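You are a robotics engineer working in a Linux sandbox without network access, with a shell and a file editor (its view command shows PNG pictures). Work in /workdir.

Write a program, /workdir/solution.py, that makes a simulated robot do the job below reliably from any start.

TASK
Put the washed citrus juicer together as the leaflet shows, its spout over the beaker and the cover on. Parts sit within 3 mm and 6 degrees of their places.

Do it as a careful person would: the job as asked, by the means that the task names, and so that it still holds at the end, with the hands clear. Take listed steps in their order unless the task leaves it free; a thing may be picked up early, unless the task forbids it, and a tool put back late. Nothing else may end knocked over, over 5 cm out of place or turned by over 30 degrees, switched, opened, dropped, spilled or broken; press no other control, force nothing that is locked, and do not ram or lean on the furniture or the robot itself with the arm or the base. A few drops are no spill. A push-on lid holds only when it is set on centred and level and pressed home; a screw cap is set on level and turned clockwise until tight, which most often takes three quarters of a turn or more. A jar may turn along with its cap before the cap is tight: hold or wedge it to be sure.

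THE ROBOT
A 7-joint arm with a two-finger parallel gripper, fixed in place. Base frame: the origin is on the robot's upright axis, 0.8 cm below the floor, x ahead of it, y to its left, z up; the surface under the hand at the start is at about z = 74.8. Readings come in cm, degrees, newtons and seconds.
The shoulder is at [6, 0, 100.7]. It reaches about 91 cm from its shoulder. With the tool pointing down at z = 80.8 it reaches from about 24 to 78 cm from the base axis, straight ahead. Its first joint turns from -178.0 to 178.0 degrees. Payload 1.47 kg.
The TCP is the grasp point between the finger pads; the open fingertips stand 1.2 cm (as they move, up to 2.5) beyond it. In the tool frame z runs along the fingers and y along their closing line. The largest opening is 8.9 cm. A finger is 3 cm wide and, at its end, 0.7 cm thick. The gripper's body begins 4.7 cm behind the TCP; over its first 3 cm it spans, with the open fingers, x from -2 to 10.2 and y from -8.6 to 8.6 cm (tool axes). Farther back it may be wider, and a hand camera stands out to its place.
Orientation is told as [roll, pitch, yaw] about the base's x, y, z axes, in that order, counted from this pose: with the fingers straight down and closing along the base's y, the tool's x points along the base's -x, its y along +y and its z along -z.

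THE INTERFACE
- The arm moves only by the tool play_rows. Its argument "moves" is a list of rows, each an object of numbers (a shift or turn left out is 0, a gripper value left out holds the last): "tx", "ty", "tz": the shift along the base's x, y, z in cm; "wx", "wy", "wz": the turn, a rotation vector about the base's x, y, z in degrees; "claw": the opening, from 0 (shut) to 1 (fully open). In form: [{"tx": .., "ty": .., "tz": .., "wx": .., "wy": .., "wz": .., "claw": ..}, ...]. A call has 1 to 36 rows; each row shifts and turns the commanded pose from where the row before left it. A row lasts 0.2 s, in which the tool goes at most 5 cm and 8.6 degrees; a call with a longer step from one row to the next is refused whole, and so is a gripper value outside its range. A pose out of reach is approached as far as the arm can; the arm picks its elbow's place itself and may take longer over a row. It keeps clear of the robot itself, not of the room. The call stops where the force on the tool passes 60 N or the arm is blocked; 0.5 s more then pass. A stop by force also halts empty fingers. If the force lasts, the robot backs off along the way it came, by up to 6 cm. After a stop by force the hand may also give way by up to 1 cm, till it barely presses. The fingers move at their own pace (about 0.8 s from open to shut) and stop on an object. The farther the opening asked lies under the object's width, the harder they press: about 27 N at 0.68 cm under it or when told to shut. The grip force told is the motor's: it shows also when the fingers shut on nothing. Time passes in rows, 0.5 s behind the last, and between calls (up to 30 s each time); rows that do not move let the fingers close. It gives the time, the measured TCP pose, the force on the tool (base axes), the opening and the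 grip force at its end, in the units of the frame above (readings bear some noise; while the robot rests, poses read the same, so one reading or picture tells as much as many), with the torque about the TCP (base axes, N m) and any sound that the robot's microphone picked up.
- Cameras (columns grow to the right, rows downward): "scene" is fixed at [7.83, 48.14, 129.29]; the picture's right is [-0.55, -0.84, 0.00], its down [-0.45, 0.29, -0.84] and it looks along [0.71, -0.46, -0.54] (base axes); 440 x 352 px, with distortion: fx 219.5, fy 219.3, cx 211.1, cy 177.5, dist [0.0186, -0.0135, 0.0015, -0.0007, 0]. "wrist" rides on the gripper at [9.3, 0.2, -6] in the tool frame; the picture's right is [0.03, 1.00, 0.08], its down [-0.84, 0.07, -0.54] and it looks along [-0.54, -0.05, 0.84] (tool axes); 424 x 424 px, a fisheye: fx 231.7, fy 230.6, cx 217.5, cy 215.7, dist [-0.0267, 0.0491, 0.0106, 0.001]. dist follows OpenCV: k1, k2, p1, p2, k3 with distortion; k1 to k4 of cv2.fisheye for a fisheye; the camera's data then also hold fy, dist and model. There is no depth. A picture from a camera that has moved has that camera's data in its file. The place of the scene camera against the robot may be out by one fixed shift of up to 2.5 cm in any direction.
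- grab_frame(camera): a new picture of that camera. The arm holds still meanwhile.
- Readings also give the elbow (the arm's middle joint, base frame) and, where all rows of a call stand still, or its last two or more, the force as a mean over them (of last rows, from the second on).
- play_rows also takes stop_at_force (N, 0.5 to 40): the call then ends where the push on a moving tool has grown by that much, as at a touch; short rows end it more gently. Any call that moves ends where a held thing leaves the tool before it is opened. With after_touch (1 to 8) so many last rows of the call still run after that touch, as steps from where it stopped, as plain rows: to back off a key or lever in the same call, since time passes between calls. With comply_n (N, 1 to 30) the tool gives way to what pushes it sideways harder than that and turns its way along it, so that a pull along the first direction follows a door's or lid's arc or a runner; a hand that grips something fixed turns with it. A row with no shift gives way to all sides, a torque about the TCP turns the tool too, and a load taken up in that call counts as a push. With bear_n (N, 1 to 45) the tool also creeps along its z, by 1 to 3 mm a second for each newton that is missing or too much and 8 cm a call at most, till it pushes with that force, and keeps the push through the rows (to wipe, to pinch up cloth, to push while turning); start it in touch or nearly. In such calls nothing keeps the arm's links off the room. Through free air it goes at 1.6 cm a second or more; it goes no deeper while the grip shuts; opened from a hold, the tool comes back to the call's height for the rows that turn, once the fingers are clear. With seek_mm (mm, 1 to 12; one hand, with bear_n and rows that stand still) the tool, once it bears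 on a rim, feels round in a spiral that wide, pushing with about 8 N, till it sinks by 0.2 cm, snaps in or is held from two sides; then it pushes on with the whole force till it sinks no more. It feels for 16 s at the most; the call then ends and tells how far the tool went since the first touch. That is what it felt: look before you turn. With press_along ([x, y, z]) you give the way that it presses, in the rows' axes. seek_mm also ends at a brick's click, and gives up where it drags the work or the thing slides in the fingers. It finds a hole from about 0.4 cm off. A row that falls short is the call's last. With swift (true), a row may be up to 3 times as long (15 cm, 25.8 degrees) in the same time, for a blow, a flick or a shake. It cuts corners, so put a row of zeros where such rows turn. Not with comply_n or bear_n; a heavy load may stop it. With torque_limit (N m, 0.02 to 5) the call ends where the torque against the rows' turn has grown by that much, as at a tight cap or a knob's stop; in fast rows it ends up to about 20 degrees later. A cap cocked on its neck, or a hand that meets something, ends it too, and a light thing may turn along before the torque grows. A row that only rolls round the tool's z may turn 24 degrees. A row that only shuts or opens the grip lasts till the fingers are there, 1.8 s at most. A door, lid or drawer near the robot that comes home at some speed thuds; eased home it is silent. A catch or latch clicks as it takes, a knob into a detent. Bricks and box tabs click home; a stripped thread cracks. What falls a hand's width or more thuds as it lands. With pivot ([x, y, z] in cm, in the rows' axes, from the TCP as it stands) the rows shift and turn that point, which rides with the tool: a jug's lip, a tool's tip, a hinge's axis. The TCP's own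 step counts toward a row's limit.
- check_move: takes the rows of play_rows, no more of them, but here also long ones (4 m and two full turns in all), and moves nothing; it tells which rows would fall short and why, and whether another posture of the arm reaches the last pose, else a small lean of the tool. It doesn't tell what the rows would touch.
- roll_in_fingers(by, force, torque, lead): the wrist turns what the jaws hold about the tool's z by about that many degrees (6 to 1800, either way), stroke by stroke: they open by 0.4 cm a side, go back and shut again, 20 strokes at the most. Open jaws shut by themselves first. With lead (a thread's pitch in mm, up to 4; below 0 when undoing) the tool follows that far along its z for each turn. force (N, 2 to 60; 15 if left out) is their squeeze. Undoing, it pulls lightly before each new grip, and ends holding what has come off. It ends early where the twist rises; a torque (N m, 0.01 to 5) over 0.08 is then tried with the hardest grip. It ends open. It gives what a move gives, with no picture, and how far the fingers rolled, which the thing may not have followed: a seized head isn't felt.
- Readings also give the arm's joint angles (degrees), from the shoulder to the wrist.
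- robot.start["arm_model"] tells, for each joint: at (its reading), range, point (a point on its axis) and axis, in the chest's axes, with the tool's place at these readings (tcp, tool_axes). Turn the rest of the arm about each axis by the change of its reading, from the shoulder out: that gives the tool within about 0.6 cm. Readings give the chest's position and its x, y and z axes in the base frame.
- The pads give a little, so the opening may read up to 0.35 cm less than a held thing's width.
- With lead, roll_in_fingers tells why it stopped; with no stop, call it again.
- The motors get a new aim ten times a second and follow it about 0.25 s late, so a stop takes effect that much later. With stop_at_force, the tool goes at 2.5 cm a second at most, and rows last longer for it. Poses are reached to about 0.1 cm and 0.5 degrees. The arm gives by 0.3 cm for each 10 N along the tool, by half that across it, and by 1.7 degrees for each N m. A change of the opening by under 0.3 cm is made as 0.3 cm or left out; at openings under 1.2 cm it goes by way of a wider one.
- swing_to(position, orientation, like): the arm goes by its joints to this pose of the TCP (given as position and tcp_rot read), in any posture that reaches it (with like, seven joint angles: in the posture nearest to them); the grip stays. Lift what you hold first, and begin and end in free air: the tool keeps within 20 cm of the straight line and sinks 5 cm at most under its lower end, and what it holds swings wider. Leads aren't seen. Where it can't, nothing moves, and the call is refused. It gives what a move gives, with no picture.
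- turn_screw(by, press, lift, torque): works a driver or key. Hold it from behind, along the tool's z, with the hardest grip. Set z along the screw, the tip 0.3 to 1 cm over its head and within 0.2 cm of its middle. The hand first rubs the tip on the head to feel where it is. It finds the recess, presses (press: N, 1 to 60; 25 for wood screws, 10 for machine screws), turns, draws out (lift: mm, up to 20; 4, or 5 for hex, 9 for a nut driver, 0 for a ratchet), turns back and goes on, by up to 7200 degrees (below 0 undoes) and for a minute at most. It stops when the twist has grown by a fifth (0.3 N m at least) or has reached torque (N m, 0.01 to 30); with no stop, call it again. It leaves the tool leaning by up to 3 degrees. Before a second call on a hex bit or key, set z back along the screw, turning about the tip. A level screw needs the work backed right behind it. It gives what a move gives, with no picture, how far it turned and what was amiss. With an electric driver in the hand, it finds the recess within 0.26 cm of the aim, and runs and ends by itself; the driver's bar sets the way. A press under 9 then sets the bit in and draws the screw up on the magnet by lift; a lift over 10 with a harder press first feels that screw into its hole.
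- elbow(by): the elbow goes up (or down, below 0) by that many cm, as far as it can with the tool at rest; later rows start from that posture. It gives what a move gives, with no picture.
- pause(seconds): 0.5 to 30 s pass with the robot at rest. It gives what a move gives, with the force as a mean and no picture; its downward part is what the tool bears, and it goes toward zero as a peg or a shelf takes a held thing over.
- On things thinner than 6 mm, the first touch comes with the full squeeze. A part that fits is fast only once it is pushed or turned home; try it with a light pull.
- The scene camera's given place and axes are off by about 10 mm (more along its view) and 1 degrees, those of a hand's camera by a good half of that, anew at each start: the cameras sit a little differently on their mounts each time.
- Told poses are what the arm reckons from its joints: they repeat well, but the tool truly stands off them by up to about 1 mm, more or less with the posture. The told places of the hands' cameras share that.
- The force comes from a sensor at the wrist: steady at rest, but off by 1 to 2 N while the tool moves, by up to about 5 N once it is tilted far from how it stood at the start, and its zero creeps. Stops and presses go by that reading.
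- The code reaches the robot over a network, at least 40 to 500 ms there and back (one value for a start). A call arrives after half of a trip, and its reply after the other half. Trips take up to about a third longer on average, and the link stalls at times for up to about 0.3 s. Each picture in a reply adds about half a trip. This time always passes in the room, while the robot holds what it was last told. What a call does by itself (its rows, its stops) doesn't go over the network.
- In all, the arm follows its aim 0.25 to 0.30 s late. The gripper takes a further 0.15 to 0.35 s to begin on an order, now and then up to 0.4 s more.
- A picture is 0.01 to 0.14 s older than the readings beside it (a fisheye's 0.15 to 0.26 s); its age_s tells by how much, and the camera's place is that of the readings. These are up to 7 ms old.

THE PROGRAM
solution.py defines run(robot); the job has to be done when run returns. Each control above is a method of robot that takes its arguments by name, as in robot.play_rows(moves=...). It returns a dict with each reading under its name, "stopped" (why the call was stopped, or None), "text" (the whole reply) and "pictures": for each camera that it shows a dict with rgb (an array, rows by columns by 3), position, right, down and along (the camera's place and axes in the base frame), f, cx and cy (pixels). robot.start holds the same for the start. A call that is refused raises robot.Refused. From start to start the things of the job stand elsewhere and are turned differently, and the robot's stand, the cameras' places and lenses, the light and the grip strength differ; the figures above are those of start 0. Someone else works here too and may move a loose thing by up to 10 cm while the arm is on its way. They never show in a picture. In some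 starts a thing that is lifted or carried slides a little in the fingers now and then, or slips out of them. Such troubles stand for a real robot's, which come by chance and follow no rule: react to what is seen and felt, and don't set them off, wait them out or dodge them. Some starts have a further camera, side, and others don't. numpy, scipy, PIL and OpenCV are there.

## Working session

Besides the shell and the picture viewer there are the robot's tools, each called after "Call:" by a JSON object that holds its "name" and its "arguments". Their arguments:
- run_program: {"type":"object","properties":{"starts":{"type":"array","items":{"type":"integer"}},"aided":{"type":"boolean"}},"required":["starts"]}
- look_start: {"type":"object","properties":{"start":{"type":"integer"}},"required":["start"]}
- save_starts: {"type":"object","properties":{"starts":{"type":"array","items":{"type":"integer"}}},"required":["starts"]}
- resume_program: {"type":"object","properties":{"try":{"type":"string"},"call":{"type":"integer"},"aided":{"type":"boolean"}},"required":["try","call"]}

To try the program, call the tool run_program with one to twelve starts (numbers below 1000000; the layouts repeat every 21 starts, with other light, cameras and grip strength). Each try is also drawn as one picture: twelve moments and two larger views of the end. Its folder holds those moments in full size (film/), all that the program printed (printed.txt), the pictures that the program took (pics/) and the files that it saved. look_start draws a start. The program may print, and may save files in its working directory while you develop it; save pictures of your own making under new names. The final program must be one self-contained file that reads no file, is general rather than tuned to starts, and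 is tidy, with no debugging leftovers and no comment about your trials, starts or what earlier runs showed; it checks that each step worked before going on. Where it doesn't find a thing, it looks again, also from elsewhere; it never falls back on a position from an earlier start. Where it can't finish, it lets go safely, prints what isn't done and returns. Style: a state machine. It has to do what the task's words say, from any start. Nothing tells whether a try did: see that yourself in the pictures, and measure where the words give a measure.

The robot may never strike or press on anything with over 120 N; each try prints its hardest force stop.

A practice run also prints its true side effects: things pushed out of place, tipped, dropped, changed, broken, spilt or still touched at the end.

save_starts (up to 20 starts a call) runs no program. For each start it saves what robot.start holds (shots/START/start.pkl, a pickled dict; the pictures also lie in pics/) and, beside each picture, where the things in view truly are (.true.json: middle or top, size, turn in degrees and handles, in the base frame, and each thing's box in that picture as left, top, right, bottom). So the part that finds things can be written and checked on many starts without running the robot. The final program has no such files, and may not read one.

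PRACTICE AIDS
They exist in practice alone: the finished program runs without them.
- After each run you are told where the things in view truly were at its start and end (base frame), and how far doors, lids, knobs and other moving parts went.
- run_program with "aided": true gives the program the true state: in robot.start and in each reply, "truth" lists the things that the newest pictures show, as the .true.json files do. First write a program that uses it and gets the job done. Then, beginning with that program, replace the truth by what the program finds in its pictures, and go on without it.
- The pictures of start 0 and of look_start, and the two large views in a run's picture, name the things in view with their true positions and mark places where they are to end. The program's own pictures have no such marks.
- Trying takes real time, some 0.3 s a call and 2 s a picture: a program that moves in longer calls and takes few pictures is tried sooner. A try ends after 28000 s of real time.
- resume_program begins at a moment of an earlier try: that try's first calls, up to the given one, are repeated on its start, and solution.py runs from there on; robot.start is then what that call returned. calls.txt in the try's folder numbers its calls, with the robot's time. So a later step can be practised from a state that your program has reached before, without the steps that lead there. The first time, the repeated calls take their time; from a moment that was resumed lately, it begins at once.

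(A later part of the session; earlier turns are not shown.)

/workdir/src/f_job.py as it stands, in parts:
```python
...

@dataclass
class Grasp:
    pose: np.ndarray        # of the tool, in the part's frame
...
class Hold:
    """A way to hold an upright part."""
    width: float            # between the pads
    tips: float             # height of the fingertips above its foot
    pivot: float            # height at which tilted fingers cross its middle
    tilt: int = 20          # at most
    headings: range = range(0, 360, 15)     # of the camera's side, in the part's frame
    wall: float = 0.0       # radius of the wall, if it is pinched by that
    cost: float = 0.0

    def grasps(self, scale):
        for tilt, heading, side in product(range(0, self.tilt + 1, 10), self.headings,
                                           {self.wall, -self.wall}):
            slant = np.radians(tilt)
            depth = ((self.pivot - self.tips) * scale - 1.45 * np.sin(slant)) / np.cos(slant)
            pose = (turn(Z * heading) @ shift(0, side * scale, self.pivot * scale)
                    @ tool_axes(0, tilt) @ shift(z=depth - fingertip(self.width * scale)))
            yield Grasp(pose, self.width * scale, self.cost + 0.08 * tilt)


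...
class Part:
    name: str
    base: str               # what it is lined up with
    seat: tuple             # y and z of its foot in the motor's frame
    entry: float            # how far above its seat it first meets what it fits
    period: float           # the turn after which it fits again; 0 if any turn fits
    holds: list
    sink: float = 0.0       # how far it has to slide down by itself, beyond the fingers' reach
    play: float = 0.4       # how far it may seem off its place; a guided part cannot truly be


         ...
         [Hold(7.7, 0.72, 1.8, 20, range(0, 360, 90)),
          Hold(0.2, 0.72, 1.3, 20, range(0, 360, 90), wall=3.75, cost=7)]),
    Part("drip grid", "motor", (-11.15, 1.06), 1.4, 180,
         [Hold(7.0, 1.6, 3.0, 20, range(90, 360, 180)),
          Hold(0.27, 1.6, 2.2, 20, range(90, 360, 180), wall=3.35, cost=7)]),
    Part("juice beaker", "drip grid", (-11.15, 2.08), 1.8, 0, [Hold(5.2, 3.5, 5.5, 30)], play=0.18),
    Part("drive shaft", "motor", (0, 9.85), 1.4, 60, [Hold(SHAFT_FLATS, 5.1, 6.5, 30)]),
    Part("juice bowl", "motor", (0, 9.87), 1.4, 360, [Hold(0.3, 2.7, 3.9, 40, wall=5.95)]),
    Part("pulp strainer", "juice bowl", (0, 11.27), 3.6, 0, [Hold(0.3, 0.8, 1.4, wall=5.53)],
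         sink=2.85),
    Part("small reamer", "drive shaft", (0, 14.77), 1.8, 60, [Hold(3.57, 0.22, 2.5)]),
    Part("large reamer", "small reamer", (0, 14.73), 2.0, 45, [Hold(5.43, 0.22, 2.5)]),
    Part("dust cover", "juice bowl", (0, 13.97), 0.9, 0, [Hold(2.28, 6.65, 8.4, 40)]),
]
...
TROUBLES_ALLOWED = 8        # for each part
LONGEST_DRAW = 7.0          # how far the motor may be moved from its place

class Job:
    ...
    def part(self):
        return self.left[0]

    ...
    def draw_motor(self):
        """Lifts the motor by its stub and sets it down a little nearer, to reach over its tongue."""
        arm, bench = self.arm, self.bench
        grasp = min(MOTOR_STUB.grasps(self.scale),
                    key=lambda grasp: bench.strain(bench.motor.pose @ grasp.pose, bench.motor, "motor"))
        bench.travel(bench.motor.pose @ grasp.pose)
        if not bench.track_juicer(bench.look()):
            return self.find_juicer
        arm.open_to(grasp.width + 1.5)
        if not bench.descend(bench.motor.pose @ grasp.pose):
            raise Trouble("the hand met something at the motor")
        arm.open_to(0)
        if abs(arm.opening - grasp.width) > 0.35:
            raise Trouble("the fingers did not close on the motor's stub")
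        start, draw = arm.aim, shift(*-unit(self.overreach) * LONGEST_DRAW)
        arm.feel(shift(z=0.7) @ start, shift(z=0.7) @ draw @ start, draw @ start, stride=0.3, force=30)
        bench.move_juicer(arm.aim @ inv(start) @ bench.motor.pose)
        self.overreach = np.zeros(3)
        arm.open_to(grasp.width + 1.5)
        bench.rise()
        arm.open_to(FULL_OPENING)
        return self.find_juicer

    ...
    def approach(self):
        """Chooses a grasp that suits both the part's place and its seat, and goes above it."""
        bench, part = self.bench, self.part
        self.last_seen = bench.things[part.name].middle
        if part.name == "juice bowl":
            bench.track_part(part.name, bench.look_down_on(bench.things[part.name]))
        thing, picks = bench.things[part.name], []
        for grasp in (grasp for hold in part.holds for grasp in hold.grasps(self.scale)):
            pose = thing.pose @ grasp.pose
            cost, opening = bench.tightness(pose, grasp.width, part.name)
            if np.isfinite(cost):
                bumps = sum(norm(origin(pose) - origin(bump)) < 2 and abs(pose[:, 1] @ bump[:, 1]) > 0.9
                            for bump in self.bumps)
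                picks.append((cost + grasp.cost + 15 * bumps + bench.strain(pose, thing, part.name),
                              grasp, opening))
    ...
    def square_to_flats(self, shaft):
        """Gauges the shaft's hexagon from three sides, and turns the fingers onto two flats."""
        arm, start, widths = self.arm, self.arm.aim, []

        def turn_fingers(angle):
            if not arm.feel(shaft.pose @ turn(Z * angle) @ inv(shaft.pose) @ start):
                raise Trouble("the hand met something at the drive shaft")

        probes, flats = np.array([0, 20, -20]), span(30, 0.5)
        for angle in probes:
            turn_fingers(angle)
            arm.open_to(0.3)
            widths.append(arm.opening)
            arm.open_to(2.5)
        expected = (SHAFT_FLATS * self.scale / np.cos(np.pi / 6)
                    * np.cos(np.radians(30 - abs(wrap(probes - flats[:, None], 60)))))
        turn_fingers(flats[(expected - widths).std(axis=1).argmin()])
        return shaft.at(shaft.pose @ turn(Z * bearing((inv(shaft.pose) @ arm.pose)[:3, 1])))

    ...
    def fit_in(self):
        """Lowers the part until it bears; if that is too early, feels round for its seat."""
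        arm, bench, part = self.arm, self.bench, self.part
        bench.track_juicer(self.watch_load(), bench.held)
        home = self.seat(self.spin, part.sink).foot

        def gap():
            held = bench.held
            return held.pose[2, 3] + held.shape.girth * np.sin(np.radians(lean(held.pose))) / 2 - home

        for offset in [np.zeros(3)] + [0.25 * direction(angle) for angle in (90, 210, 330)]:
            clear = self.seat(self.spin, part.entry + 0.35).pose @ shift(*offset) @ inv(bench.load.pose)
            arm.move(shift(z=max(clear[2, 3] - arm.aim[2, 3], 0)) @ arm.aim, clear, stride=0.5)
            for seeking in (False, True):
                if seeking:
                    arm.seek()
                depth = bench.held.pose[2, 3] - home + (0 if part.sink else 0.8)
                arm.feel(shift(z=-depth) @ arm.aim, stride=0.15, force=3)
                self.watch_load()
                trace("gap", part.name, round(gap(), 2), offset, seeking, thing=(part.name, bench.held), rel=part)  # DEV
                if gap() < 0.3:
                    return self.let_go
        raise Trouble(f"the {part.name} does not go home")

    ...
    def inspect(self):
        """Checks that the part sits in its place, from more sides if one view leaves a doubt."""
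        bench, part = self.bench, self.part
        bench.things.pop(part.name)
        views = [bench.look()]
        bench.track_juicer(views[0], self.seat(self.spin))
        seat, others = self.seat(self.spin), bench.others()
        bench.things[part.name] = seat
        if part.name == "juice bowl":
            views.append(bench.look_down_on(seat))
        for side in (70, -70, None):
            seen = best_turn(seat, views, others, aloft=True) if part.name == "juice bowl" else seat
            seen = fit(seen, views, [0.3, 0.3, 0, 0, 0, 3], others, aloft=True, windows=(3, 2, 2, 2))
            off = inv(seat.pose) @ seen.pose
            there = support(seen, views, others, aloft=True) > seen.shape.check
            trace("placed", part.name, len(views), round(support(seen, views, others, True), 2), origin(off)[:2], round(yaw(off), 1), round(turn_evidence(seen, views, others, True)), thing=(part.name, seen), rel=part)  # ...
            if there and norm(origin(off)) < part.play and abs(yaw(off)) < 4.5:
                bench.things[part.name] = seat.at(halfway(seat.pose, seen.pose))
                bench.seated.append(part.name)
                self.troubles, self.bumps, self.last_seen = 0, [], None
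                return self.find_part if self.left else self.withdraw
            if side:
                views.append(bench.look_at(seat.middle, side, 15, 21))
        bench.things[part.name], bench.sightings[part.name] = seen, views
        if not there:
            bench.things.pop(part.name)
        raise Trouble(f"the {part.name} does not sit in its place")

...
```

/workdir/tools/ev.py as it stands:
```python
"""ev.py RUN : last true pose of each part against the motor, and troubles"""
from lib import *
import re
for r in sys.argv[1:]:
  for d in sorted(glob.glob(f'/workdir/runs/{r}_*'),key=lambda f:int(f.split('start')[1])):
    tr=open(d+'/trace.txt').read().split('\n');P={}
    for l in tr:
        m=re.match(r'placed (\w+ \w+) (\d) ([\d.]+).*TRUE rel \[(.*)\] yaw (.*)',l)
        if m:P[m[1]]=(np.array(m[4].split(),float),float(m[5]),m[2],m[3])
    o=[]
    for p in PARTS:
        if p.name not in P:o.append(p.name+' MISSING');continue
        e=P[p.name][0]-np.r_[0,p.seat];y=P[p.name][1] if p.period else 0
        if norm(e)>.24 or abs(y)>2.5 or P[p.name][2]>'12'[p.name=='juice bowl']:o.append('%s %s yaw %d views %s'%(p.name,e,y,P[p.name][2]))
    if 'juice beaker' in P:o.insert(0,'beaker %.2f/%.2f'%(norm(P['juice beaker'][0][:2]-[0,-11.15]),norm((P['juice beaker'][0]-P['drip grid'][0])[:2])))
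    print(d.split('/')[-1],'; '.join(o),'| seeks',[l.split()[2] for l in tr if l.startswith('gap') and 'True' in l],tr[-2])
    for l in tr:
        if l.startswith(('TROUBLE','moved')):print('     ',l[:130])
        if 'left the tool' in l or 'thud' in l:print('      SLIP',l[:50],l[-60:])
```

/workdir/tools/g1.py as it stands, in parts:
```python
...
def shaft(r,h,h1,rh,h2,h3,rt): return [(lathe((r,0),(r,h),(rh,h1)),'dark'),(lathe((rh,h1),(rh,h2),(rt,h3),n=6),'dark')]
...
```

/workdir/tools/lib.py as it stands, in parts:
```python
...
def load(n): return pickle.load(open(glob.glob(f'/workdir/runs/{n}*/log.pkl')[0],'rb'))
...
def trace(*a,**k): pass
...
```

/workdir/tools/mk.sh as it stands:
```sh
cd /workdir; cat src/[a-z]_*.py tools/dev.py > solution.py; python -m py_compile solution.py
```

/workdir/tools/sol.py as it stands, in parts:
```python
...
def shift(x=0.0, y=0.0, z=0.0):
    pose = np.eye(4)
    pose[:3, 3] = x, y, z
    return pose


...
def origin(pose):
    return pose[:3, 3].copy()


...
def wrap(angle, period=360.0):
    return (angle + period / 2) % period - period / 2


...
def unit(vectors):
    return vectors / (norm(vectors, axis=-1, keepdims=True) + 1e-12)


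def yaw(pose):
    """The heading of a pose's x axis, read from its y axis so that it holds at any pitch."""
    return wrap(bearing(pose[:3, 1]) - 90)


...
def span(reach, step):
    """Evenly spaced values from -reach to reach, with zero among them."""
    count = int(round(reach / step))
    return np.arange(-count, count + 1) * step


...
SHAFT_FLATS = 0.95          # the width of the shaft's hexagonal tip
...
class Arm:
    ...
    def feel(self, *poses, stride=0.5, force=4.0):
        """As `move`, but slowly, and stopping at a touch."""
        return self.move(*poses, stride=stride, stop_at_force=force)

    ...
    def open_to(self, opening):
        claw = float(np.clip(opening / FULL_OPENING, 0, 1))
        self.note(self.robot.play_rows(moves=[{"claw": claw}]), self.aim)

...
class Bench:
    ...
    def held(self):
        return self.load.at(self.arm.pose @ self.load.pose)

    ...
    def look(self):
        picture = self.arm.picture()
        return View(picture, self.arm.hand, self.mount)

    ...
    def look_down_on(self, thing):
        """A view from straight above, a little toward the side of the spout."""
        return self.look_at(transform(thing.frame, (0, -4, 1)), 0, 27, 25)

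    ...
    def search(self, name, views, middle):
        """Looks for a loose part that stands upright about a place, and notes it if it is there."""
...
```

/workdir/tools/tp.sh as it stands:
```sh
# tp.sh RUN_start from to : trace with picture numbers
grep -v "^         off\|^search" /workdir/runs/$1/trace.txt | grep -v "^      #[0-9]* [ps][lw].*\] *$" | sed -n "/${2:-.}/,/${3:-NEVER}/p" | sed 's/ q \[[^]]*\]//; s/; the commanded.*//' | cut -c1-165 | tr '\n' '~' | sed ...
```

View /workdir/runs/029_start8/film.png

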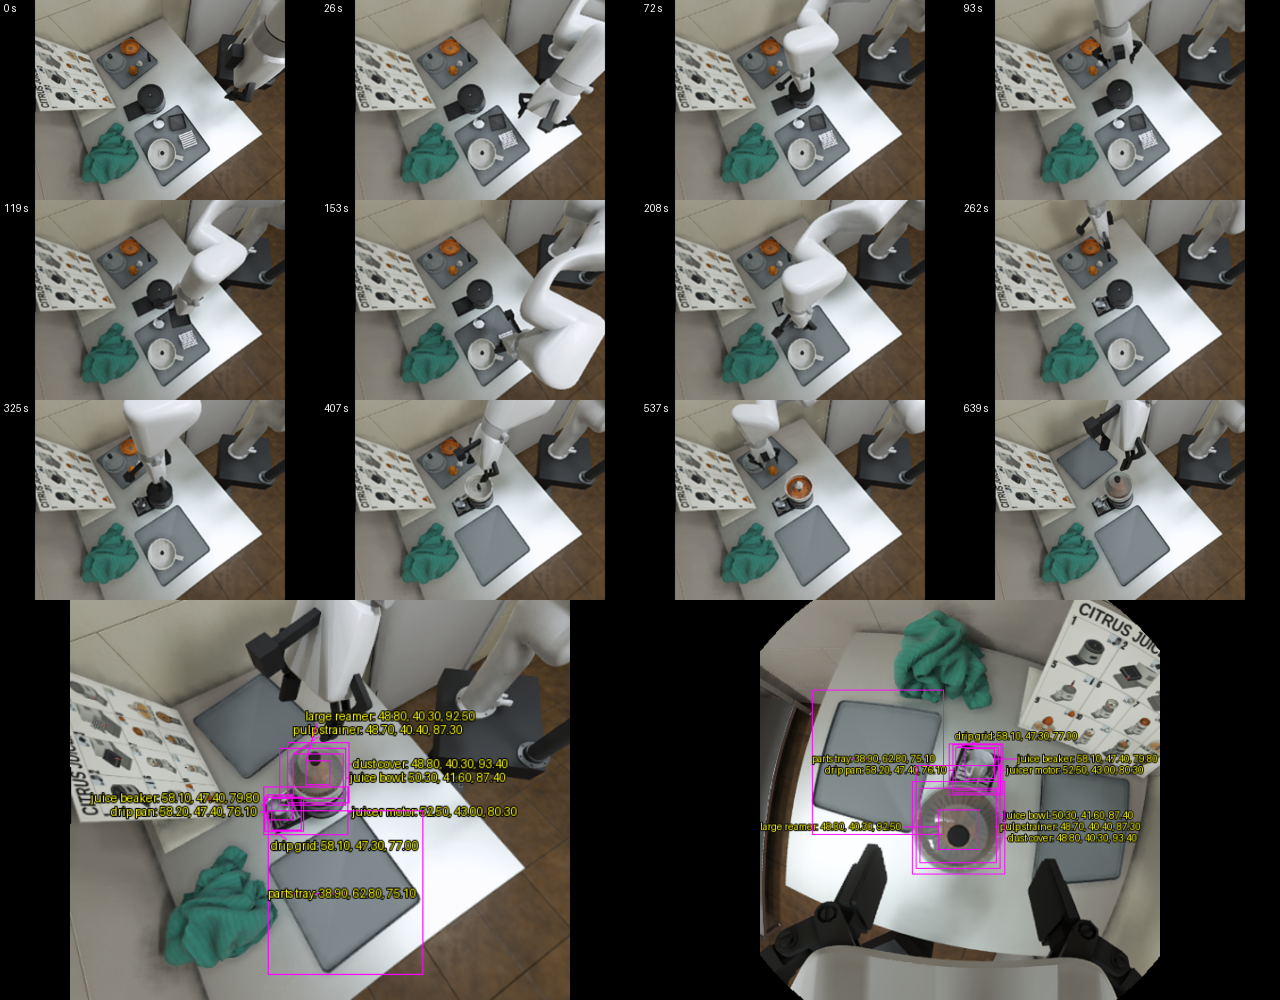

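```bash
cd /workdir && export OMP_NUM_THREADS=1; cat > tools/gg.py <<'E'
from lib import *
import re
for r in sys.argv[1:]:
  for d in sorted(glob.glob(f'/workdir/runs/{r}_*')):
    t=open(d+'/trace.txt').read()
    m=re.search(r'STATE take drive shaft(.*?)STATE carry drive shaft.*?yaw (\S+)',t,re.S)
    if not m:continue
    R=re.findall(r'play_ t\d+ \[.*?\] \[(\S+), (\S+), (\S+)\] F \[(.*?)\].* w (\S+) (\S+) q',m[1])
    G=[(float(x[2]),float(x[4]),float(x[5])) for x in R if float(x[5])>5]
    L=pickle.load(open(d+'/log.pkl','rb'));es=[e for e in L if e['tag'].endswith('drive shaft')];sc=es[0]['things']['motor'][1]
    print(d[-11:],'sc %.2f tilt'%sc,R[0][1],[(round(wrap(g[0]-G[0][0])),g[1]) for g in G],'true flat before %.0f after %.0f'%(wrap(es[2]['truth']['drive shaft']['yaw']-G[0][0]+30,60),wrap(es[3]['truth']['drive shaft']['yaw']-G[0][0]+30,60)),'err',m[2],'w/flats %.3f'%(G[-1][1]/sc),G[-1][2])
E
python tools/gg.py 022 024 028 029
```

```text
/024_start0 sc 0.99 tilt 0.0 [(0, 1.05), (20, 1.08), (-20, 1.0), (-14, 0.97)] true flat before -14 after -14 err 0.2 w/flats 0.975 14.3
/024_start1 sc 1.00 tilt -0.2 [(0, 1.09), (20, 1.01), (-20, 1.05), (27, 0.97)] true flat before 28 after 28 err -1.0 w/flats 0.971 18.0
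/024_start2 sc 1.04 tilt 0.1 [(0, 0.99), (20, 1.13), (-20, 1.13), (0, 0.99)] true flat before -1 after -1 err 1.1 w/flats 0.949 17.0
/024_start4 sc 0.99 tilt -0.1 [(0, 1.03), (20, 1.08), (-20, 0.97), (-15, 0.97)] true flat before -16 after -13 err -1.6 w/flats 0.977 17.6
/024_start5 sc 0.99 tilt 0.1 [(0, 0.96), (20, 1.04), (-20, 1.08), (4, 0.96)] true flat before 5 after 5 err -1.2 w/flats 0.968 20.0
/024_start6 sc 1.02 tilt 0.1 [(0, 1.13), (20, 1.01), (-20, 1.13), (19, 0.96)] true flat before 27 after 18 err 0.9 w/flats 0.937 19.3
028_start10 sc 1.01 tilt -0.1 [(0, 1.04), (20, 1.12), (-20, 1.04), (-10, 0.95)] true flat before -9 after -10 err -0.1 w/flats 0.945 18.5
028_start11 sc 1.00 tilt 0.1 [(0, 0.99), (20, 1.03), (-20, 1.06), (7, 0.91)] true flat before 7 after 7 err 0.0 w/flats 0.913 19.6
028_start12 sc 1.01 tilt 0.0 [(0, 1.08), (20, 1.08), (-20, 0.96), (-21, 0.96)] true flat before -21 after -21 err 0.1 w/flats 0.949 20.4
028_start13 sc 1.09 tilt -0.2 [(0, 1.15), (20, 1.15), (-20, 1.05), (-23, 1.07)] true flat before -16 after -17 err -5.8 w/flats 0.985 18.2
028_start14 sc 1.05 tilt 0.2 [(0, 1.04), (20, 1.12), (-20, 1.12), (-4, 0.99)] true flat before 11 after -4 err 0.0 w/flats 0.942 19.0
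028_start15 sc 1.00 tilt 0.0 [(0, 1.08), (20, 0.96), (-20, 1.08), (19, 0.96)] true flat before 22 after 19 err 0.1 w/flats 0.962 20.4
/028_start2 sc 1.04 tilt 0.1 [(0, 0.99), (20, 1.13), (-20, 1.13), (0, 0.99)] true flat before -1 after -1 err 1.1 w/flats 0.949 16.7
/028_start6 sc 1.03 tilt 0.1 [(0, 1.13), (20, 1.03), (-20, 1.08), (26, 0.96)] true flat before 27 after 27 err -0.6 w/flats 0.936 16.5
/028_start9 sc 1.05 tilt 0.1 [(0, 1.0), (20, 1.12), (-20, 1.12), (-1, 1.0)] true flat before -4 after -2 err 0.9 w/flats 0.952 19.9
/029_start8 sc 1.05 tilt 0.0 [(0, 1.0), (20, 1.12), (-20, 1.12), (-1, 1.0)] true flat before 4 after 1 err -1.8 w/flats 0.954 19.1
```

```bash
cd /workdir && export OMP_NUM_THREADS=1; python - <<'E'
p='src/f_job.py';s=open(p).read()
def rep(a,b):
    global s
    assert s.count(a)==1,(s.count(a),a)
    s=s.replace(a,b)
rep('''    wall: float = 0.0       # radius of the wall, if it is pinched by that
''','''    walls: tuple = (0.0,)   # how far to the side the wall stands, if it is pinched by that
''')
rep('''        for tilt, heading, side in product(range(0, self.tilt + 1, 10), self.headings,
                                           {self.wall, -self.wall}):
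''','''        for tilt, heading, side in product(range(0, self.tilt + 1, 10), self.headings, self.walls):
''')
rep('''    play: float = 0.4       # how far it may seem off its place; a guided part cannot truly be
''','''    play: tuple = GUIDED    # by what shift and turn it may seem off its place
''')
rep('''@dataclass
class Grasp:''','''GUIDED = (0.4, 4.5)         # a part that its seat guides can only seem to be off, by this much


@dataclass
class Grasp:''')
rep("wall=3.75, cost=7","(-3.75, 3.75), cost=7")
rep("wall=3.35, cost=7","(-3.35, 3.35), cost=7")
rep("[Hold(5.2, 3.5, 5.5, 30)], play=0.18),","[Hold(5.2, 3.5, 5.5, 30)],\n         play=(0.18, 4.5)),")
rep('''360, [Hold(0.3, 2.7, 3.9, 40, wall=5.95)]),''','''360,
         [Hold(0.3, 2.7, 3.9, 40, range(-165, -74, 15), (5.95,)),       # with the spout in view
          Hold(0.3, 2.7, 3.9, 40, range(-105, -14, 15), (-5.95,)),
          Hold(0.3, 2.7, 3.9, 40, walls=(-5.95, 5.95), cost=3)], play=(0.4, 3.0)),''')
rep('''0, [Hold(0.3, 0.8, 1.4, wall=5.53)],
         sink=2.85),''','''0,
         [Hold(0.3, 0.8, 1.4, walls=(-5.53, 5.53))], sink=2.85),''')
rep("[Hold(2.28, 6.65, 8.4, 40)]),","[Hold(2.28, 6.65, 8.4, 40)],\n         play=(0.2, 4.5)),")
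rep("LONGEST_DRAW = 7.0 ","LONGEST_DRAW = 4.5 ")
rep('''        start, draw = arm.aim, shift(*-unit(self.overreach) * LONGEST_DRAW)
        arm.feel(shift(z=0.7) @ start, shift(z=0.7) @ draw @ start, draw @ start, stride=0.3, force=30)
''','''        start, lift, draw = arm.aim, shift(z=2.5), shift(*-unit(self.overreach) * LONGEST_DRAW)
        arm.feel(lift @ start, stride=0.3, force=30); bench.look()  # DEV
        arm.feel(lift @ draw @ start, stride=0.3, force=30); bench.look()  # DEV
        arm.feel(draw @ start, stride=0.3, force=30); bench.look()  # DEV
''')
rep('''        arm, start, widths = self.arm, self.arm.aim, []
''','''        arm, start, widths = self.arm, self.arm.aim, {}
''')
rep('''        probes, flats = np.array([0, 20, -20]), span(30, 0.5)
        for angle in probes:
            turn_fingers(angle)
            arm.open_to(0.3)
            widths.append(arm.opening)
            arm.open_to(2.5)
        expected = (SHAFT_FLATS * self.scale / np.cos(np.pi / 6)
                    * np.cos(np.radians(30 - abs(wrap(probes - flats[:, None], 60)))))
        turn_fingers(flats[(expected - widths).std(axis=1).argmin()])
''','''        def gauge(*angles):
            for angle in angles:
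                turn_fingers(angle)
                arm.open_to(0.3)
                widths[angle] = arm.opening
                arm.open_to(2.5)
            flats = span(30, 0.5)
            off_corner = 30 - abs(wrap(list(widths) - flats[:, None], 60))
            expected = SHAFT_FLATS * self.scale / np.cos(np.pi / 6) * np.cos(np.radians(off_corner))
            return flats[(expected - list(widths.values())).std(axis=1).argmin()]

        rough = gauge(0, 20, -20)
        turn_fingers(gauge(wrap(rough - 13, 60), wrap(rough + 13, 60)))
''')
rep('''                depth = bench.held.pose[2, 3] - home + (0 if part.sink else 0.8)
                arm.feel(shift(z=-depth) @ arm.aim, stride=0.15, force=3)
''','''                depth = max(bench.held.pose[2, 3] - home, 0) + (0 if part.sink else 0.8)
                bears = not arm.feel(shift(z=-depth) @ arm.aim, stride=0.15, force=3)
''')
rep("                if gap() < 0.3:\n","                if gap() < 0.3 and (bears or part.sink):\n")
rep('''        if part.name == "juice bowl":
            views.append(bench.look_down_on(seat))
''','''        if part.name in ("juice bowl", "dust cover"):
            views.append(bench.look_down_on(seat))
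        play = np.minimum(np.multiply(part.play, 1 + 0.07 * self.troubles), GUIDED)
''')
rep("norm(origin(off)) < part.play and abs(yaw(off)) < 4.5:","norm(origin(off)) < play[0] and abs(yaw(off)) < play[1]:")
open(p,'w').write(s)
E
sh tools/mk.sh
```

```text
(no output)
```

Call:
{"name": "run_program", "arguments": {"starts": [29,9,12,13,16,17,18,19], "aided": true}}

```text
start 29: the program ran to its end; ended at 603 s after 382 calls; force stops 0; side effects: none; picture: runs/030_start29/film.png
truly, at the start (base frame, cm): juicer motor middle [56.4, 46.4, 80.3], turned 126.0 degrees; drip pan middle [37.3, 52.8, 75.7], turned 22.0 degrees; drip grid middle [30.8, 60.4, 76.2], turned 31.0 degrees; juice beaker middle [46.4, 55.5, 77.9], turned -67.0 degrees; drive shaft middle [61.0, 16.7, 78.4], turned -56.0 degrees; juice bowl middle [40.3, 68.9, 77.4], turned -94.0 degrees; pulp strainer middle [75.6, 9.5, 75.8], turned 135.0 degrees; small reamer middle [66.5, 20.7, 76.6], turned 7.0 degrees; large reamer middle [69.2, 26.3, 77.4], turned -51.0 degrees; dust cover middle [82.0, 22.9, 79.0], turned -131.0 degrees
truly, at the end (base frame, cm): juicer motor middle [56.3, 46.3, 80.3], turned 126.0 degrees; drip pan middle [62.2, 50.6, 76.1], turned -144.0 degrees; drip grid middle [62.2, 50.7, 77.0], turned -54.0 degrees; juice beaker middle [62.3, 50.7, 79.8], turned -126.0 degrees; juice bowl middle [54.4, 45.0, 87.4], turned 126.0 degrees; pulp strainer middle [52.8, 43.8, 87.3], turned 111.0 degrees; large reamer middle [52.6, 43.8, 92.5], turned -145.0 degrees; dust cover middle [52.8, 43.8, 93.4], turned -93.0 degrees
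carry: the hand was stopped on its way up
The juicer is put together.

start 9: the program ran to its end; ended at 642 s after 322 calls; force stops 0; side effects: none; picture: runs/030_start9/film.png
truly, at the start (base frame, cm): juicer motor middle [62.4, 2.7, 79.8], turned 121.0 degrees; drip pan middle [58.7, 38.8, 75.1], turned -108.0 degrees; drip grid middle [58.3, 28.0, 75.6], turned -130.0 degrees; juice beaker middle [68.4, 25.5, 77.3], turned -136.0 degrees; drive shaft middle [52.5, -14.6, 77.8], turned 11.0 degrees; juice bowl middle [75.7, 34.0, 76.8], turned -120.0 degrees; pulp strainer middle [53.4, -29.1, 75.2], turned -69.0 degrees; small reamer middle [58.4, -14.9, 76.0], turned -155.0 degrees; large reamer middle [65.9, -20.4, 76.8], turned -8.0 degrees; dust cover middle [69.0, -33.4, 78.5], turned 37.0 degrees; parts tray middle [61.3, -26.6, 74.5], turned -99.0 degrees
truly, at the end (base frame, cm): juicer motor middle [62.4, 2.6, 79.8], turned 121.0 degrees; drip pan middle [68.7, 6.3, 75.5], turned 31.0 degrees; drip grid middle [68.8, 6.2, 76.4], turned -60.0 degrees; juice beaker middle [68.7, 6.3, 79.2], turned -135.0 degrees; juice bowl middle [60.2, 1.4, 86.9], turned 119.0 degrees; pulp strainer middle [58.4, 0.4, 86.7], turned -38.0 degrees; large reamer middle [58.4, 0.4, 92.0], turned -105.0 degrees; dust cover middle [58.6, 0.3, 92.9], turned 8.0 degrees; parts tray middle [61.3, -26.6, 74.5], turned -99.0 degrees
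The juicer is put together.

start 12: the program ran to its end; ended at 608 s after 322 calls; force stops 0; side effects: none; picture: runs/030_start12/film.png
truly, at the start (base frame, cm): juicer motor middle [51.8, 44.4, 79.6], turned -19.0 degrees; drip pan middle [32.6, 51.8, 75.2], turned 43.0 degrees; drip grid middle [22.6, 57.9, 75.7], turned 8.0 degrees; juice beaker middle [68.3, 32.9, 77.3], turned 23.0 degrees; drive shaft middle [61.3, 21.8, 77.8], turned 159.0 degrees; juice bowl middle [33.2, 66.1, 76.8], turned 52.0 degrees; pulp strainer middle [73.3, 13.7, 75.2], turned -24.0 degrees; small reamer middle [65.8, 26.3, 76.0], turned -49.0 degrees; large reamer middle [40.5, 56.6, 76.8], turned -86.0 degrees; dust cover middle [78.9, 27.1, 78.4], turned -7.0 degrees; parts tray middle [32.9, 61.2, 74.6], turned -34.0 degrees
truly, at the end (base frame, cm): juicer motor middle [51.8, 44.4, 79.6], turned -20.0 degrees; drip pan middle [49.4, 37.9, 75.6], turned -110.0 degrees; drip grid middle [49.3, 38.0, 76.4], turned -20.0 degrees; juice beaker middle [49.3, 37.9, 79.1], turned 63.0 degrees; juice bowl middle [52.5, 46.6, 86.5], turned -20.0 degrees; pulp strainer middle [53.2, 48.5, 86.4], turned 20.0 degrees; large reamer middle [53.2, 48.6, 91.4], turned 70.0 degrees; dust cover middle [53.1, 48.5, 92.2], turned -22.0 degrees; parts tray middle [32.9, 61.2, 74.6], turned -34.0 degrees
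The juicer is put together.

start 13: the program ran to its end; ended at 528 s after 315 calls; force stops 0; side effects: none; picture: runs/030_start13/film.png
truly, at the start (base frame, cm): juicer motor middle [56.2, -8.3, 79.4], turned 78.0 degrees; drip pan middle [58.5, 14.9, 74.6], turned -9.0 degrees; drip grid middle [52.8, 28.0, 75.1], turned -148.0 degrees; juice beaker middle [67.8, 14.5, 76.9], turned -147.0 degrees; drive shaft middle [57.9, -31.3, 77.4], turned -136.0 degrees; juice bowl middle [66.6, 29.8, 76.4], turned 19.0 degrees; pulp strainer middle [60.1, -41.7, 74.7], turned -31.0 degrees; small reamer middle [63.6, -26.5, 75.5], turned -141.0 degrees; large reamer middle [72.5, -27.5, 76.4], turned -164.0 degrees; dust cover middle [74.4, -42.3, 78.1], turned -8.0 degrees
truly, at the end (base frame, cm): juicer motor middle [56.2, -8.3, 79.4], turned 78.0 degrees; drip pan middle [63.5, -9.9, 75.0], turned -13.0 degrees; drip grid middle [63.4, -9.9, 76.0], turned -103.0 degrees; juice beaker middle [63.4, -9.9, 78.8], turned 111.0 degrees; juice bowl middle [53.7, -7.6, 86.7], turned 77.0 degrees; pulp strainer middle [51.7, -7.2, 86.6], turned -44.0 degrees; large reamer middle [51.6, -7.2, 92.0], turned -103.0 degrees; dust cover middle [51.6, -7.2, 92.9], turned 9.0 degrees
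The juicer is put together.

start 16: the program ran to its end; ended at 496 s after 316 calls; force stops 0; side effects: none; picture: runs/030_start16/film.png
truly, at the start (base frame, cm): juicer motor middle [67.0, 6.2, 79.4], turned 19.0 degrees; drip pan middle [50.8, 39.1, 74.7], turned 13.0 degrees; drip grid middle [54.4, 27.4, 75.2], turned -143.0 degrees; juice beaker middle [63.9, 26.6, 76.9], turned 89.0 degrees; drive shaft middle [50.8, -15.9, 77.4], turned 125.0 degrees; juice bowl middle [64.4, 42.1, 76.4], turned 83.0 degrees; pulp strainer middle [54.6, -29.1, 74.8], turned 24.0 degrees; small reamer middle [55.1, -17.6, 75.6], turned 60.0 degrees; large reamer middle [66.7, -15.0, 76.4], turned -16.0 degrees; dust cover middle [69.5, -29.1, 78.1], turned 104.0 degrees
truly, at the end (base frame, cm): juicer motor middle [67.0, 6.2, 79.4], turned 19.0 degrees; drip pan middle [69.4, -0.7, 75.1], turned -71.0 degrees; drip grid middle [69.4, -0.6, 76.0], turned -161.0 degrees; juice beaker middle [69.4, -0.7, 78.8], turned -42.0 degrees; juice bowl middle [66.2, 8.7, 86.6], turned 18.0 degrees; pulp strainer middle [65.5, 10.7, 86.4], turned 40.0 degrees; large reamer middle [65.7, 10.6, 91.8], turned 19.0 degrees; dust cover middle [65.6, 10.6, 92.6], turned 93.0 degrees
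The juicer is put together.

start 17: the program ran to its end; ended at 601 s after 323 calls; force stops 0; side effects: none; picture: runs/030_start17/film.png
truly, at the start (base frame, cm): juicer motor middle [63.6, -4.3, 79.2], turned -12.0 degrees; drip pan middle [48.5, 30.1, 74.7], turned -4.0 degrees; drip grid middle [46.2, 19.9, 75.2], turned 83.0 degrees; juice beaker middle [55.0, 18.0, 76.8], turned 94.0 degrees; drive shaft middle [53.6, -26.5, 77.3], turned 35.0 degrees; juice bowl middle [72.3, -38.2, 76.4], turned -173.0 degrees; pulp strainer middle [55.6, -43.5, 74.8], turned 143.0 degrees; small reamer middle [59.3, -26.2, 75.6], turned -87.0 degrees; large reamer middle [69.5, -25.9, 76.4], turned 143.0 degrees; dust cover middle [62.8, 29.2, 78.0], turned 65.0 degrees
truly, at the end (base frame, cm): juicer motor middle [63.6, -4.3, 79.2], turned -12.0 degrees; drip pan middle [62.1, -11.3, 75.1], turned -13.0 degrees; drip grid middle [62.2, -11.3, 76.0], turned -13.0 degrees; juice beaker middle [62.1, -11.4, 78.7], turned 112.0 degrees; juice bowl middle [64.1, -1.8, 86.1], turned -12.0 degrees; pulp strainer middle [64.5, 0.1, 86.1], turned -134.0 degrees; large reamer middle [64.5, 0.1, 91.2], turned 168.0 degrees; dust cover middle [64.5, 0.1, 92.0], turned 83.0 degrees
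The juicer is put together.

start 18: the program ran to its end; ended at 628 s after 357 calls; force stops 0; side effects: none; picture: runs/030_start18/film.png
truly, at the start (base frame, cm): juicer motor middle [54.8, -2.9, 80.0], turned 180.0 degrees; drip pan middle [56.0, 32.5, 75.8], turned 143.0 degrees; drip grid middle [51.5, 19.6, 76.2], turned 86.0 degrees; juice beaker middle [62.6, 14.3, 77.8], turned -93.0 degrees; drive shaft middle [49.8, -26.3, 78.3], turned 18.0 degrees; juice bowl middle [67.1, 28.2, 77.3], turned 142.0 degrees; pulp strainer middle [50.7, -40.7, 75.8], turned 163.0 degrees; small reamer middle [55.4, -26.8, 76.6], turned 80.0 degrees; large reamer middle [63.9, -28.1, 77.3], turned 63.0 degrees; dust cover middle [65.4, -39.1, 78.9], turned -71.0 degrees; parts tray middle [59.5, -35.0, 75.2], turned -94.0 degrees
truly, at the end (base frame, cm): juicer motor middle [54.8, -2.9, 80.0], turned 180.0 degrees; drip pan middle [54.9, 4.0, 76.1], turned -91.0 degrees; drip grid middle [55.0, 4.0, 76.9], turned 178.0 degrees; juice beaker middle [55.0, 4.0, 79.5], turned -94.0 degrees; juice bowl middle [54.9, -5.1, 86.7], turned 179.0 degrees; pulp strainer middle [54.9, -7.1, 86.6], turned 161.0 degrees; large reamer middle [54.8, -7.1, 91.5], turned -46.0 degrees; dust cover middle [54.9, -7.2, 92.3], turned -42.0 degrees; parts tray middle [59.5, -35.0, 75.2], turned -94.0 degrees
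approach: things are not as they seemed
The juicer is put together.

start 19: the program ran to its end; ended at 580 s after 351 calls; force stops 0; side effects: none; picture: runs/030_start19/film.png
truly, at the start (base frame, cm): juicer motor middle [54.3, -5.1, 79.8], turned -48.0 degrees; drip pan middle [56.6, 21.7, 75.2], turned 125.0 degrees; drip grid middle [58.1, 33.7, 75.7], turned -172.0 degrees; juice beaker middle [63.5, 16.4, 77.4], turned -67.0 degrees; drive shaft middle [46.2, -28.4, 77.9], turned 74.0 degrees; juice bowl middle [69.3, -38.8, 76.9], turned 173.0 degrees; pulp strainer middle [51.5, -39.6, 75.2], turned -172.0 degrees; small reamer middle [53.6, -26.8, 76.1], turned 25.0 degrees; large reamer middle [62.1, -26.9, 76.9], turned 135.0 degrees; dust cover middle [74.3, 26.7, 78.5], turned -116.0 degrees; parts tray middle [59.7, -35.6, 74.6], turned -85.0 degrees
truly, at the end (base frame, cm): juicer motor middle [54.4, -5.0, 79.8], turned -48.0 degrees; drip pan middle [49.0, -9.8, 75.6], turned 43.0 degrees; drip grid middle [49.1, -9.8, 76.5], turned 132.0 degrees; juice beaker middle [49.0, -9.8, 79.3], turned -91.0 degrees; juice bowl middle [56.3, -3.1, 86.9], turned -48.0 degrees; pulp strainer middle [57.7, -1.8, 86.8], turned -125.0 degrees; large reamer middle [57.7, -1.9, 92.0], turned -134.0 degrees; dust cover middle [57.8, -1.8, 92.9], turned -135.0 degrees
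carry: the hand was stopped on its way up
The juicer is put together.
```

```bash
cd /workdir && export OMP_NUM_THREADS=1; python tools/ev.py 030; sed -n '/STATE draw_motor/,/STATE approach juice be/p' runs/030_start29/trace.txt | grep -v "^         off\|pic [0-9]*$" | sed 's/; the commanded.*//' | cut -c1-200 | head -24; grep "^plan" runs/030_start29/trace.txt
```

```text
030_start9 beaker 0.11/0.13; drip grid [-0.2  -0.11  0.08] yaw -1 views 1; dust cover [-0.01 -0.09  0.07] yaw 0 views 2 | seeks ['pan', 'grid'] calls 322 pics 88 cpu 65.699899366
030_start12 beaker 0.12/0.10; dust cover [-0.18 -0.08  0.08] yaw 0 views 2 | seeks ['pan', 'grid'] calls 322 pics 88 cpu 65.112176487
030_start13 beaker 0.10/0.00; dust cover [0.11 0.04 0.07] yaw 0 views 2 | seeks [] calls 315 pics 86 cpu 56.555991757
030_start16 beaker 0.02/0.09; drive shaft [0.1  0.02 0.08] yaw -9 views 1; dust cover [0.1  0.02 0.08] yaw 0 views 2 | seeks [] calls 316 pics 86 cpu 61.276060183
030_start17 beaker 0.18/0.09; dust cover [-0.03  0.05  0.09] yaw 0 views 2 | seeks ['pan', 'grid'] calls 323 pics 88 cpu 65.893634408
030_start18 beaker 0.23/0.00; dust cover [-0.1   0.04  0.06] yaw 0 views 2 | seeks ['pan', 'grid'] calls 357 pics 99 cpu 69.389240886
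      moved small reamer 0.18 | err [-5.99 42.32  0.04] tool [ 33.66 -26.35] yaw -17.0 tilt 0/0
      TROUBLE approach things are not as they seemed
030_start19 beaker 0.04/0.00; drive shaft [0.04 0.   0.02] yaw 3 views 1; large reamer [-0.09 -0.01  0.07] yaw 4 views 1; dust cover [-0.1   0.13  0.07] yaw 0 views 2 | seeks ['pan', 'grid'] calls 351 pics 96 cpu 74.125853184
      SLIP       #215 play_ t370 [54.43, -34.59, 86.25] [0.1, topped in row 4: the held thing left the tool; the commande 
      TROUBLE carry the hand was stopped on its way up
030_start29 beaker 0.21/0.10; dust cover [ 0.03 -0.22  0.07] yaw 0 views 2 | seeks ['pan', 'grid', 'cover'] calls 382 pics 104 cpu 70.848078493
      SLIP       #34 play_ t56 [52.81, 43.81, 89.57] [-0.1, 0 topped in row 7: the held thing left the tool; the commande 
      SLIP       #66 play_ t102 [38.44, 48.87, 86.75] [0.3, 9 topped in row 4: the held thing left the tool; the commande 
      TROUBLE carry the hand was stopped on its way up
STATE draw_motor drip pan
      #28 swing t47 [52.81, 43.64, 91.72] [-0.1, -0.1, -144.2] F [0.0, -0.1, 0.1] T [0.01, -0.01, 0.0] w 8.87 0.1 q [42, 36, 1, 74, 0, 70, 8]  
juicer 0.87 [-0.01  0.06  0.  ] | err [-0.01  0.01  0.1 ] tool [ 0.   -0.01] yaw -0.3 tilt 0/0
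      #31 play_ t50 [52.72, 43.71, 91.74] [-0.1, -0.1, -144.2] F [0.1, 0.0, 0.1] T [0.0, 0.02, 0.0] w 2.36 0.0 q [42, 36, 1, 74, 0, 70, 8]  
      #32 play_ t53 [52.71, 43.74, 87.56] [-0.1, -0.1, -144.2] F [0.1, -0.1, 0.1] T [0.02, 0.02, 0.01] w 2.36 0.0 q [42, 38, 1, 78, -1, 64, 8]  
      #33 play_ t54 [52.72, 43.73, 87.57] [-0.1, -0.1, -144.2] F [0.1, -0.4, 0.1] T [0.03, 0.01, 0.01] w 0.8 23.7 q [42, 38, 1, 78, -1, 64, 8]  
      #34 play_ t56 [52.81, 43.81, 89.57] [-0.1, 0.1, -144.2] F [0.1, -0.1, 0.1] T [0.02, 0.01, 0.0] w 0.0 19.4 q [42, 37, 1, 76, -1, 66, 8] stopped in row 7: the held thing left the tool; the command
      #37 play_ t62 [49.48, 40.71, 90.06] [-0.1, -0.1, -144.2] F [0.3, 0.0, -0.1] T [0.0, 0.04, 0.0] w 0.0 19.2 q [42, 28, 2, 91, -1, 62, 8]  
      #40 play_ t65 [49.45, 40.84, 87.96] [-0.1, 0.0, -144.2] F [-0.1, -0.4, 5.9] T [-0.02, 0.07, 0.0] w 0.0 19.1 q [42, 29, 2, 92, -1, 59, 8]  
      #43 play_ t68 [49.43, 40.88, 88.05] [-0.1, -0.2, -144.2] F [-0.4, 0.7, 1.9] T [0.02, 0.04, 0.0] w 2.28 0.0 q [42, 29, 2, 92, -1, 59, 8]  
      #44 play_ t69 [49.46, 40.78, 91.71] [-0.1, -0.2, -144.2] F [0.0, -0.1, -0.2] T [0.01, -0.01, -0.01] w 2.28 0.1 q [42, 27, 2, 89, -1, 64, 8]  
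      #45 play_ t71 [49.47, 40.8, 91.72] [-0.1, -0.2, -144.2] F [0.0, -0.2, -0.2] T [0.03, -0.01, -0.01] w 8.87 0.1 q [42, 27, 2, 89, -1, 64, 8]  
STATE find_juicer drip pan
      #46 swing t74 [45.94, 42.67, 101.09] [0.2, 0.0, -26.8] F [0.1, -0.1, 0.0] T [0.01, 0.01, 0.0] w 8.87 0.0 q [44, 22, 3, 82, -1, 77, -106]  
      #49 swing t78 [50.55, 41.54, 105.27] [0.1, 10.0, -136.9] F [0.3, -0.1, -0.1] T [0.01, 0.05, 0.01] w 8.87 0.0 q [43, 18, 0, 83, 0, 69, 0]  
      #52 swing t82 [50.78, 36.97, 101.0] [0.1, 0.0, 113.3] F [-0.1, -0.1, 0.0] T [0.01, 0.0, 0.01] w 8.87 0.0 q [41, 21, -2, 83, 1, 76, 106]  
refound 0.95 | err [-0.02 -0.01  0.1 ] tool [0.   0.02] yaw -0.4 tilt 0/0
STATE find_part drip pan
STATE approach drip pan
plan drip pan 39.4 tilt 10 width 0.2 2.2
      #55 swing t87 [38.52, 49.03, 91.99] [0.3, 10.0, -157.8] F [0.1, -0.2, -0.1] T [0.04, 0.01, 0.02] w 8.87 0.0 q [58, 19, 1, 102, -8, 51, 41]  
track drip pan 0.72 [0.04 0.   0.  ] | err [ 0.21 -0.    0.07] tool [0.2  0.08] yaw 0.3 tilt 0/0
      #58 play_ t90 [38.57, 49.01, 91.97] [0.2, 10.0, -158.0] F [0.3, -0.5, 0.1] T [0.06, 0.04, 0.03] w 2.19 0.0 q [58, 19, 1, 102, -8, 51, 41]  
STATE take drip pan
plan drip pan 39.4 tilt 10 width 0.2 2.2
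plan drip pan 40.5 tilt 10 width 0.2 2.2
plan drip grid 16.1 tilt 20 width 0.3 2.3
plan juice beaker 6.0 tilt 20 width 5.5 7.5
plan drive shaft 3.0 tilt 0 width 1.0 3.0
plan juice bowl 5.8 tilt 20 width 0.3 2.3
plan pulp strainer 6.3 tilt 0 width 0.3 2.3
plan small reamer 5.9 tilt 0 width 3.7 5.7
plan large reamer 6.1 tilt 0 width 5.7 7.7
plan dust cover 5.6 tilt 30 width 2.4 4.4
```

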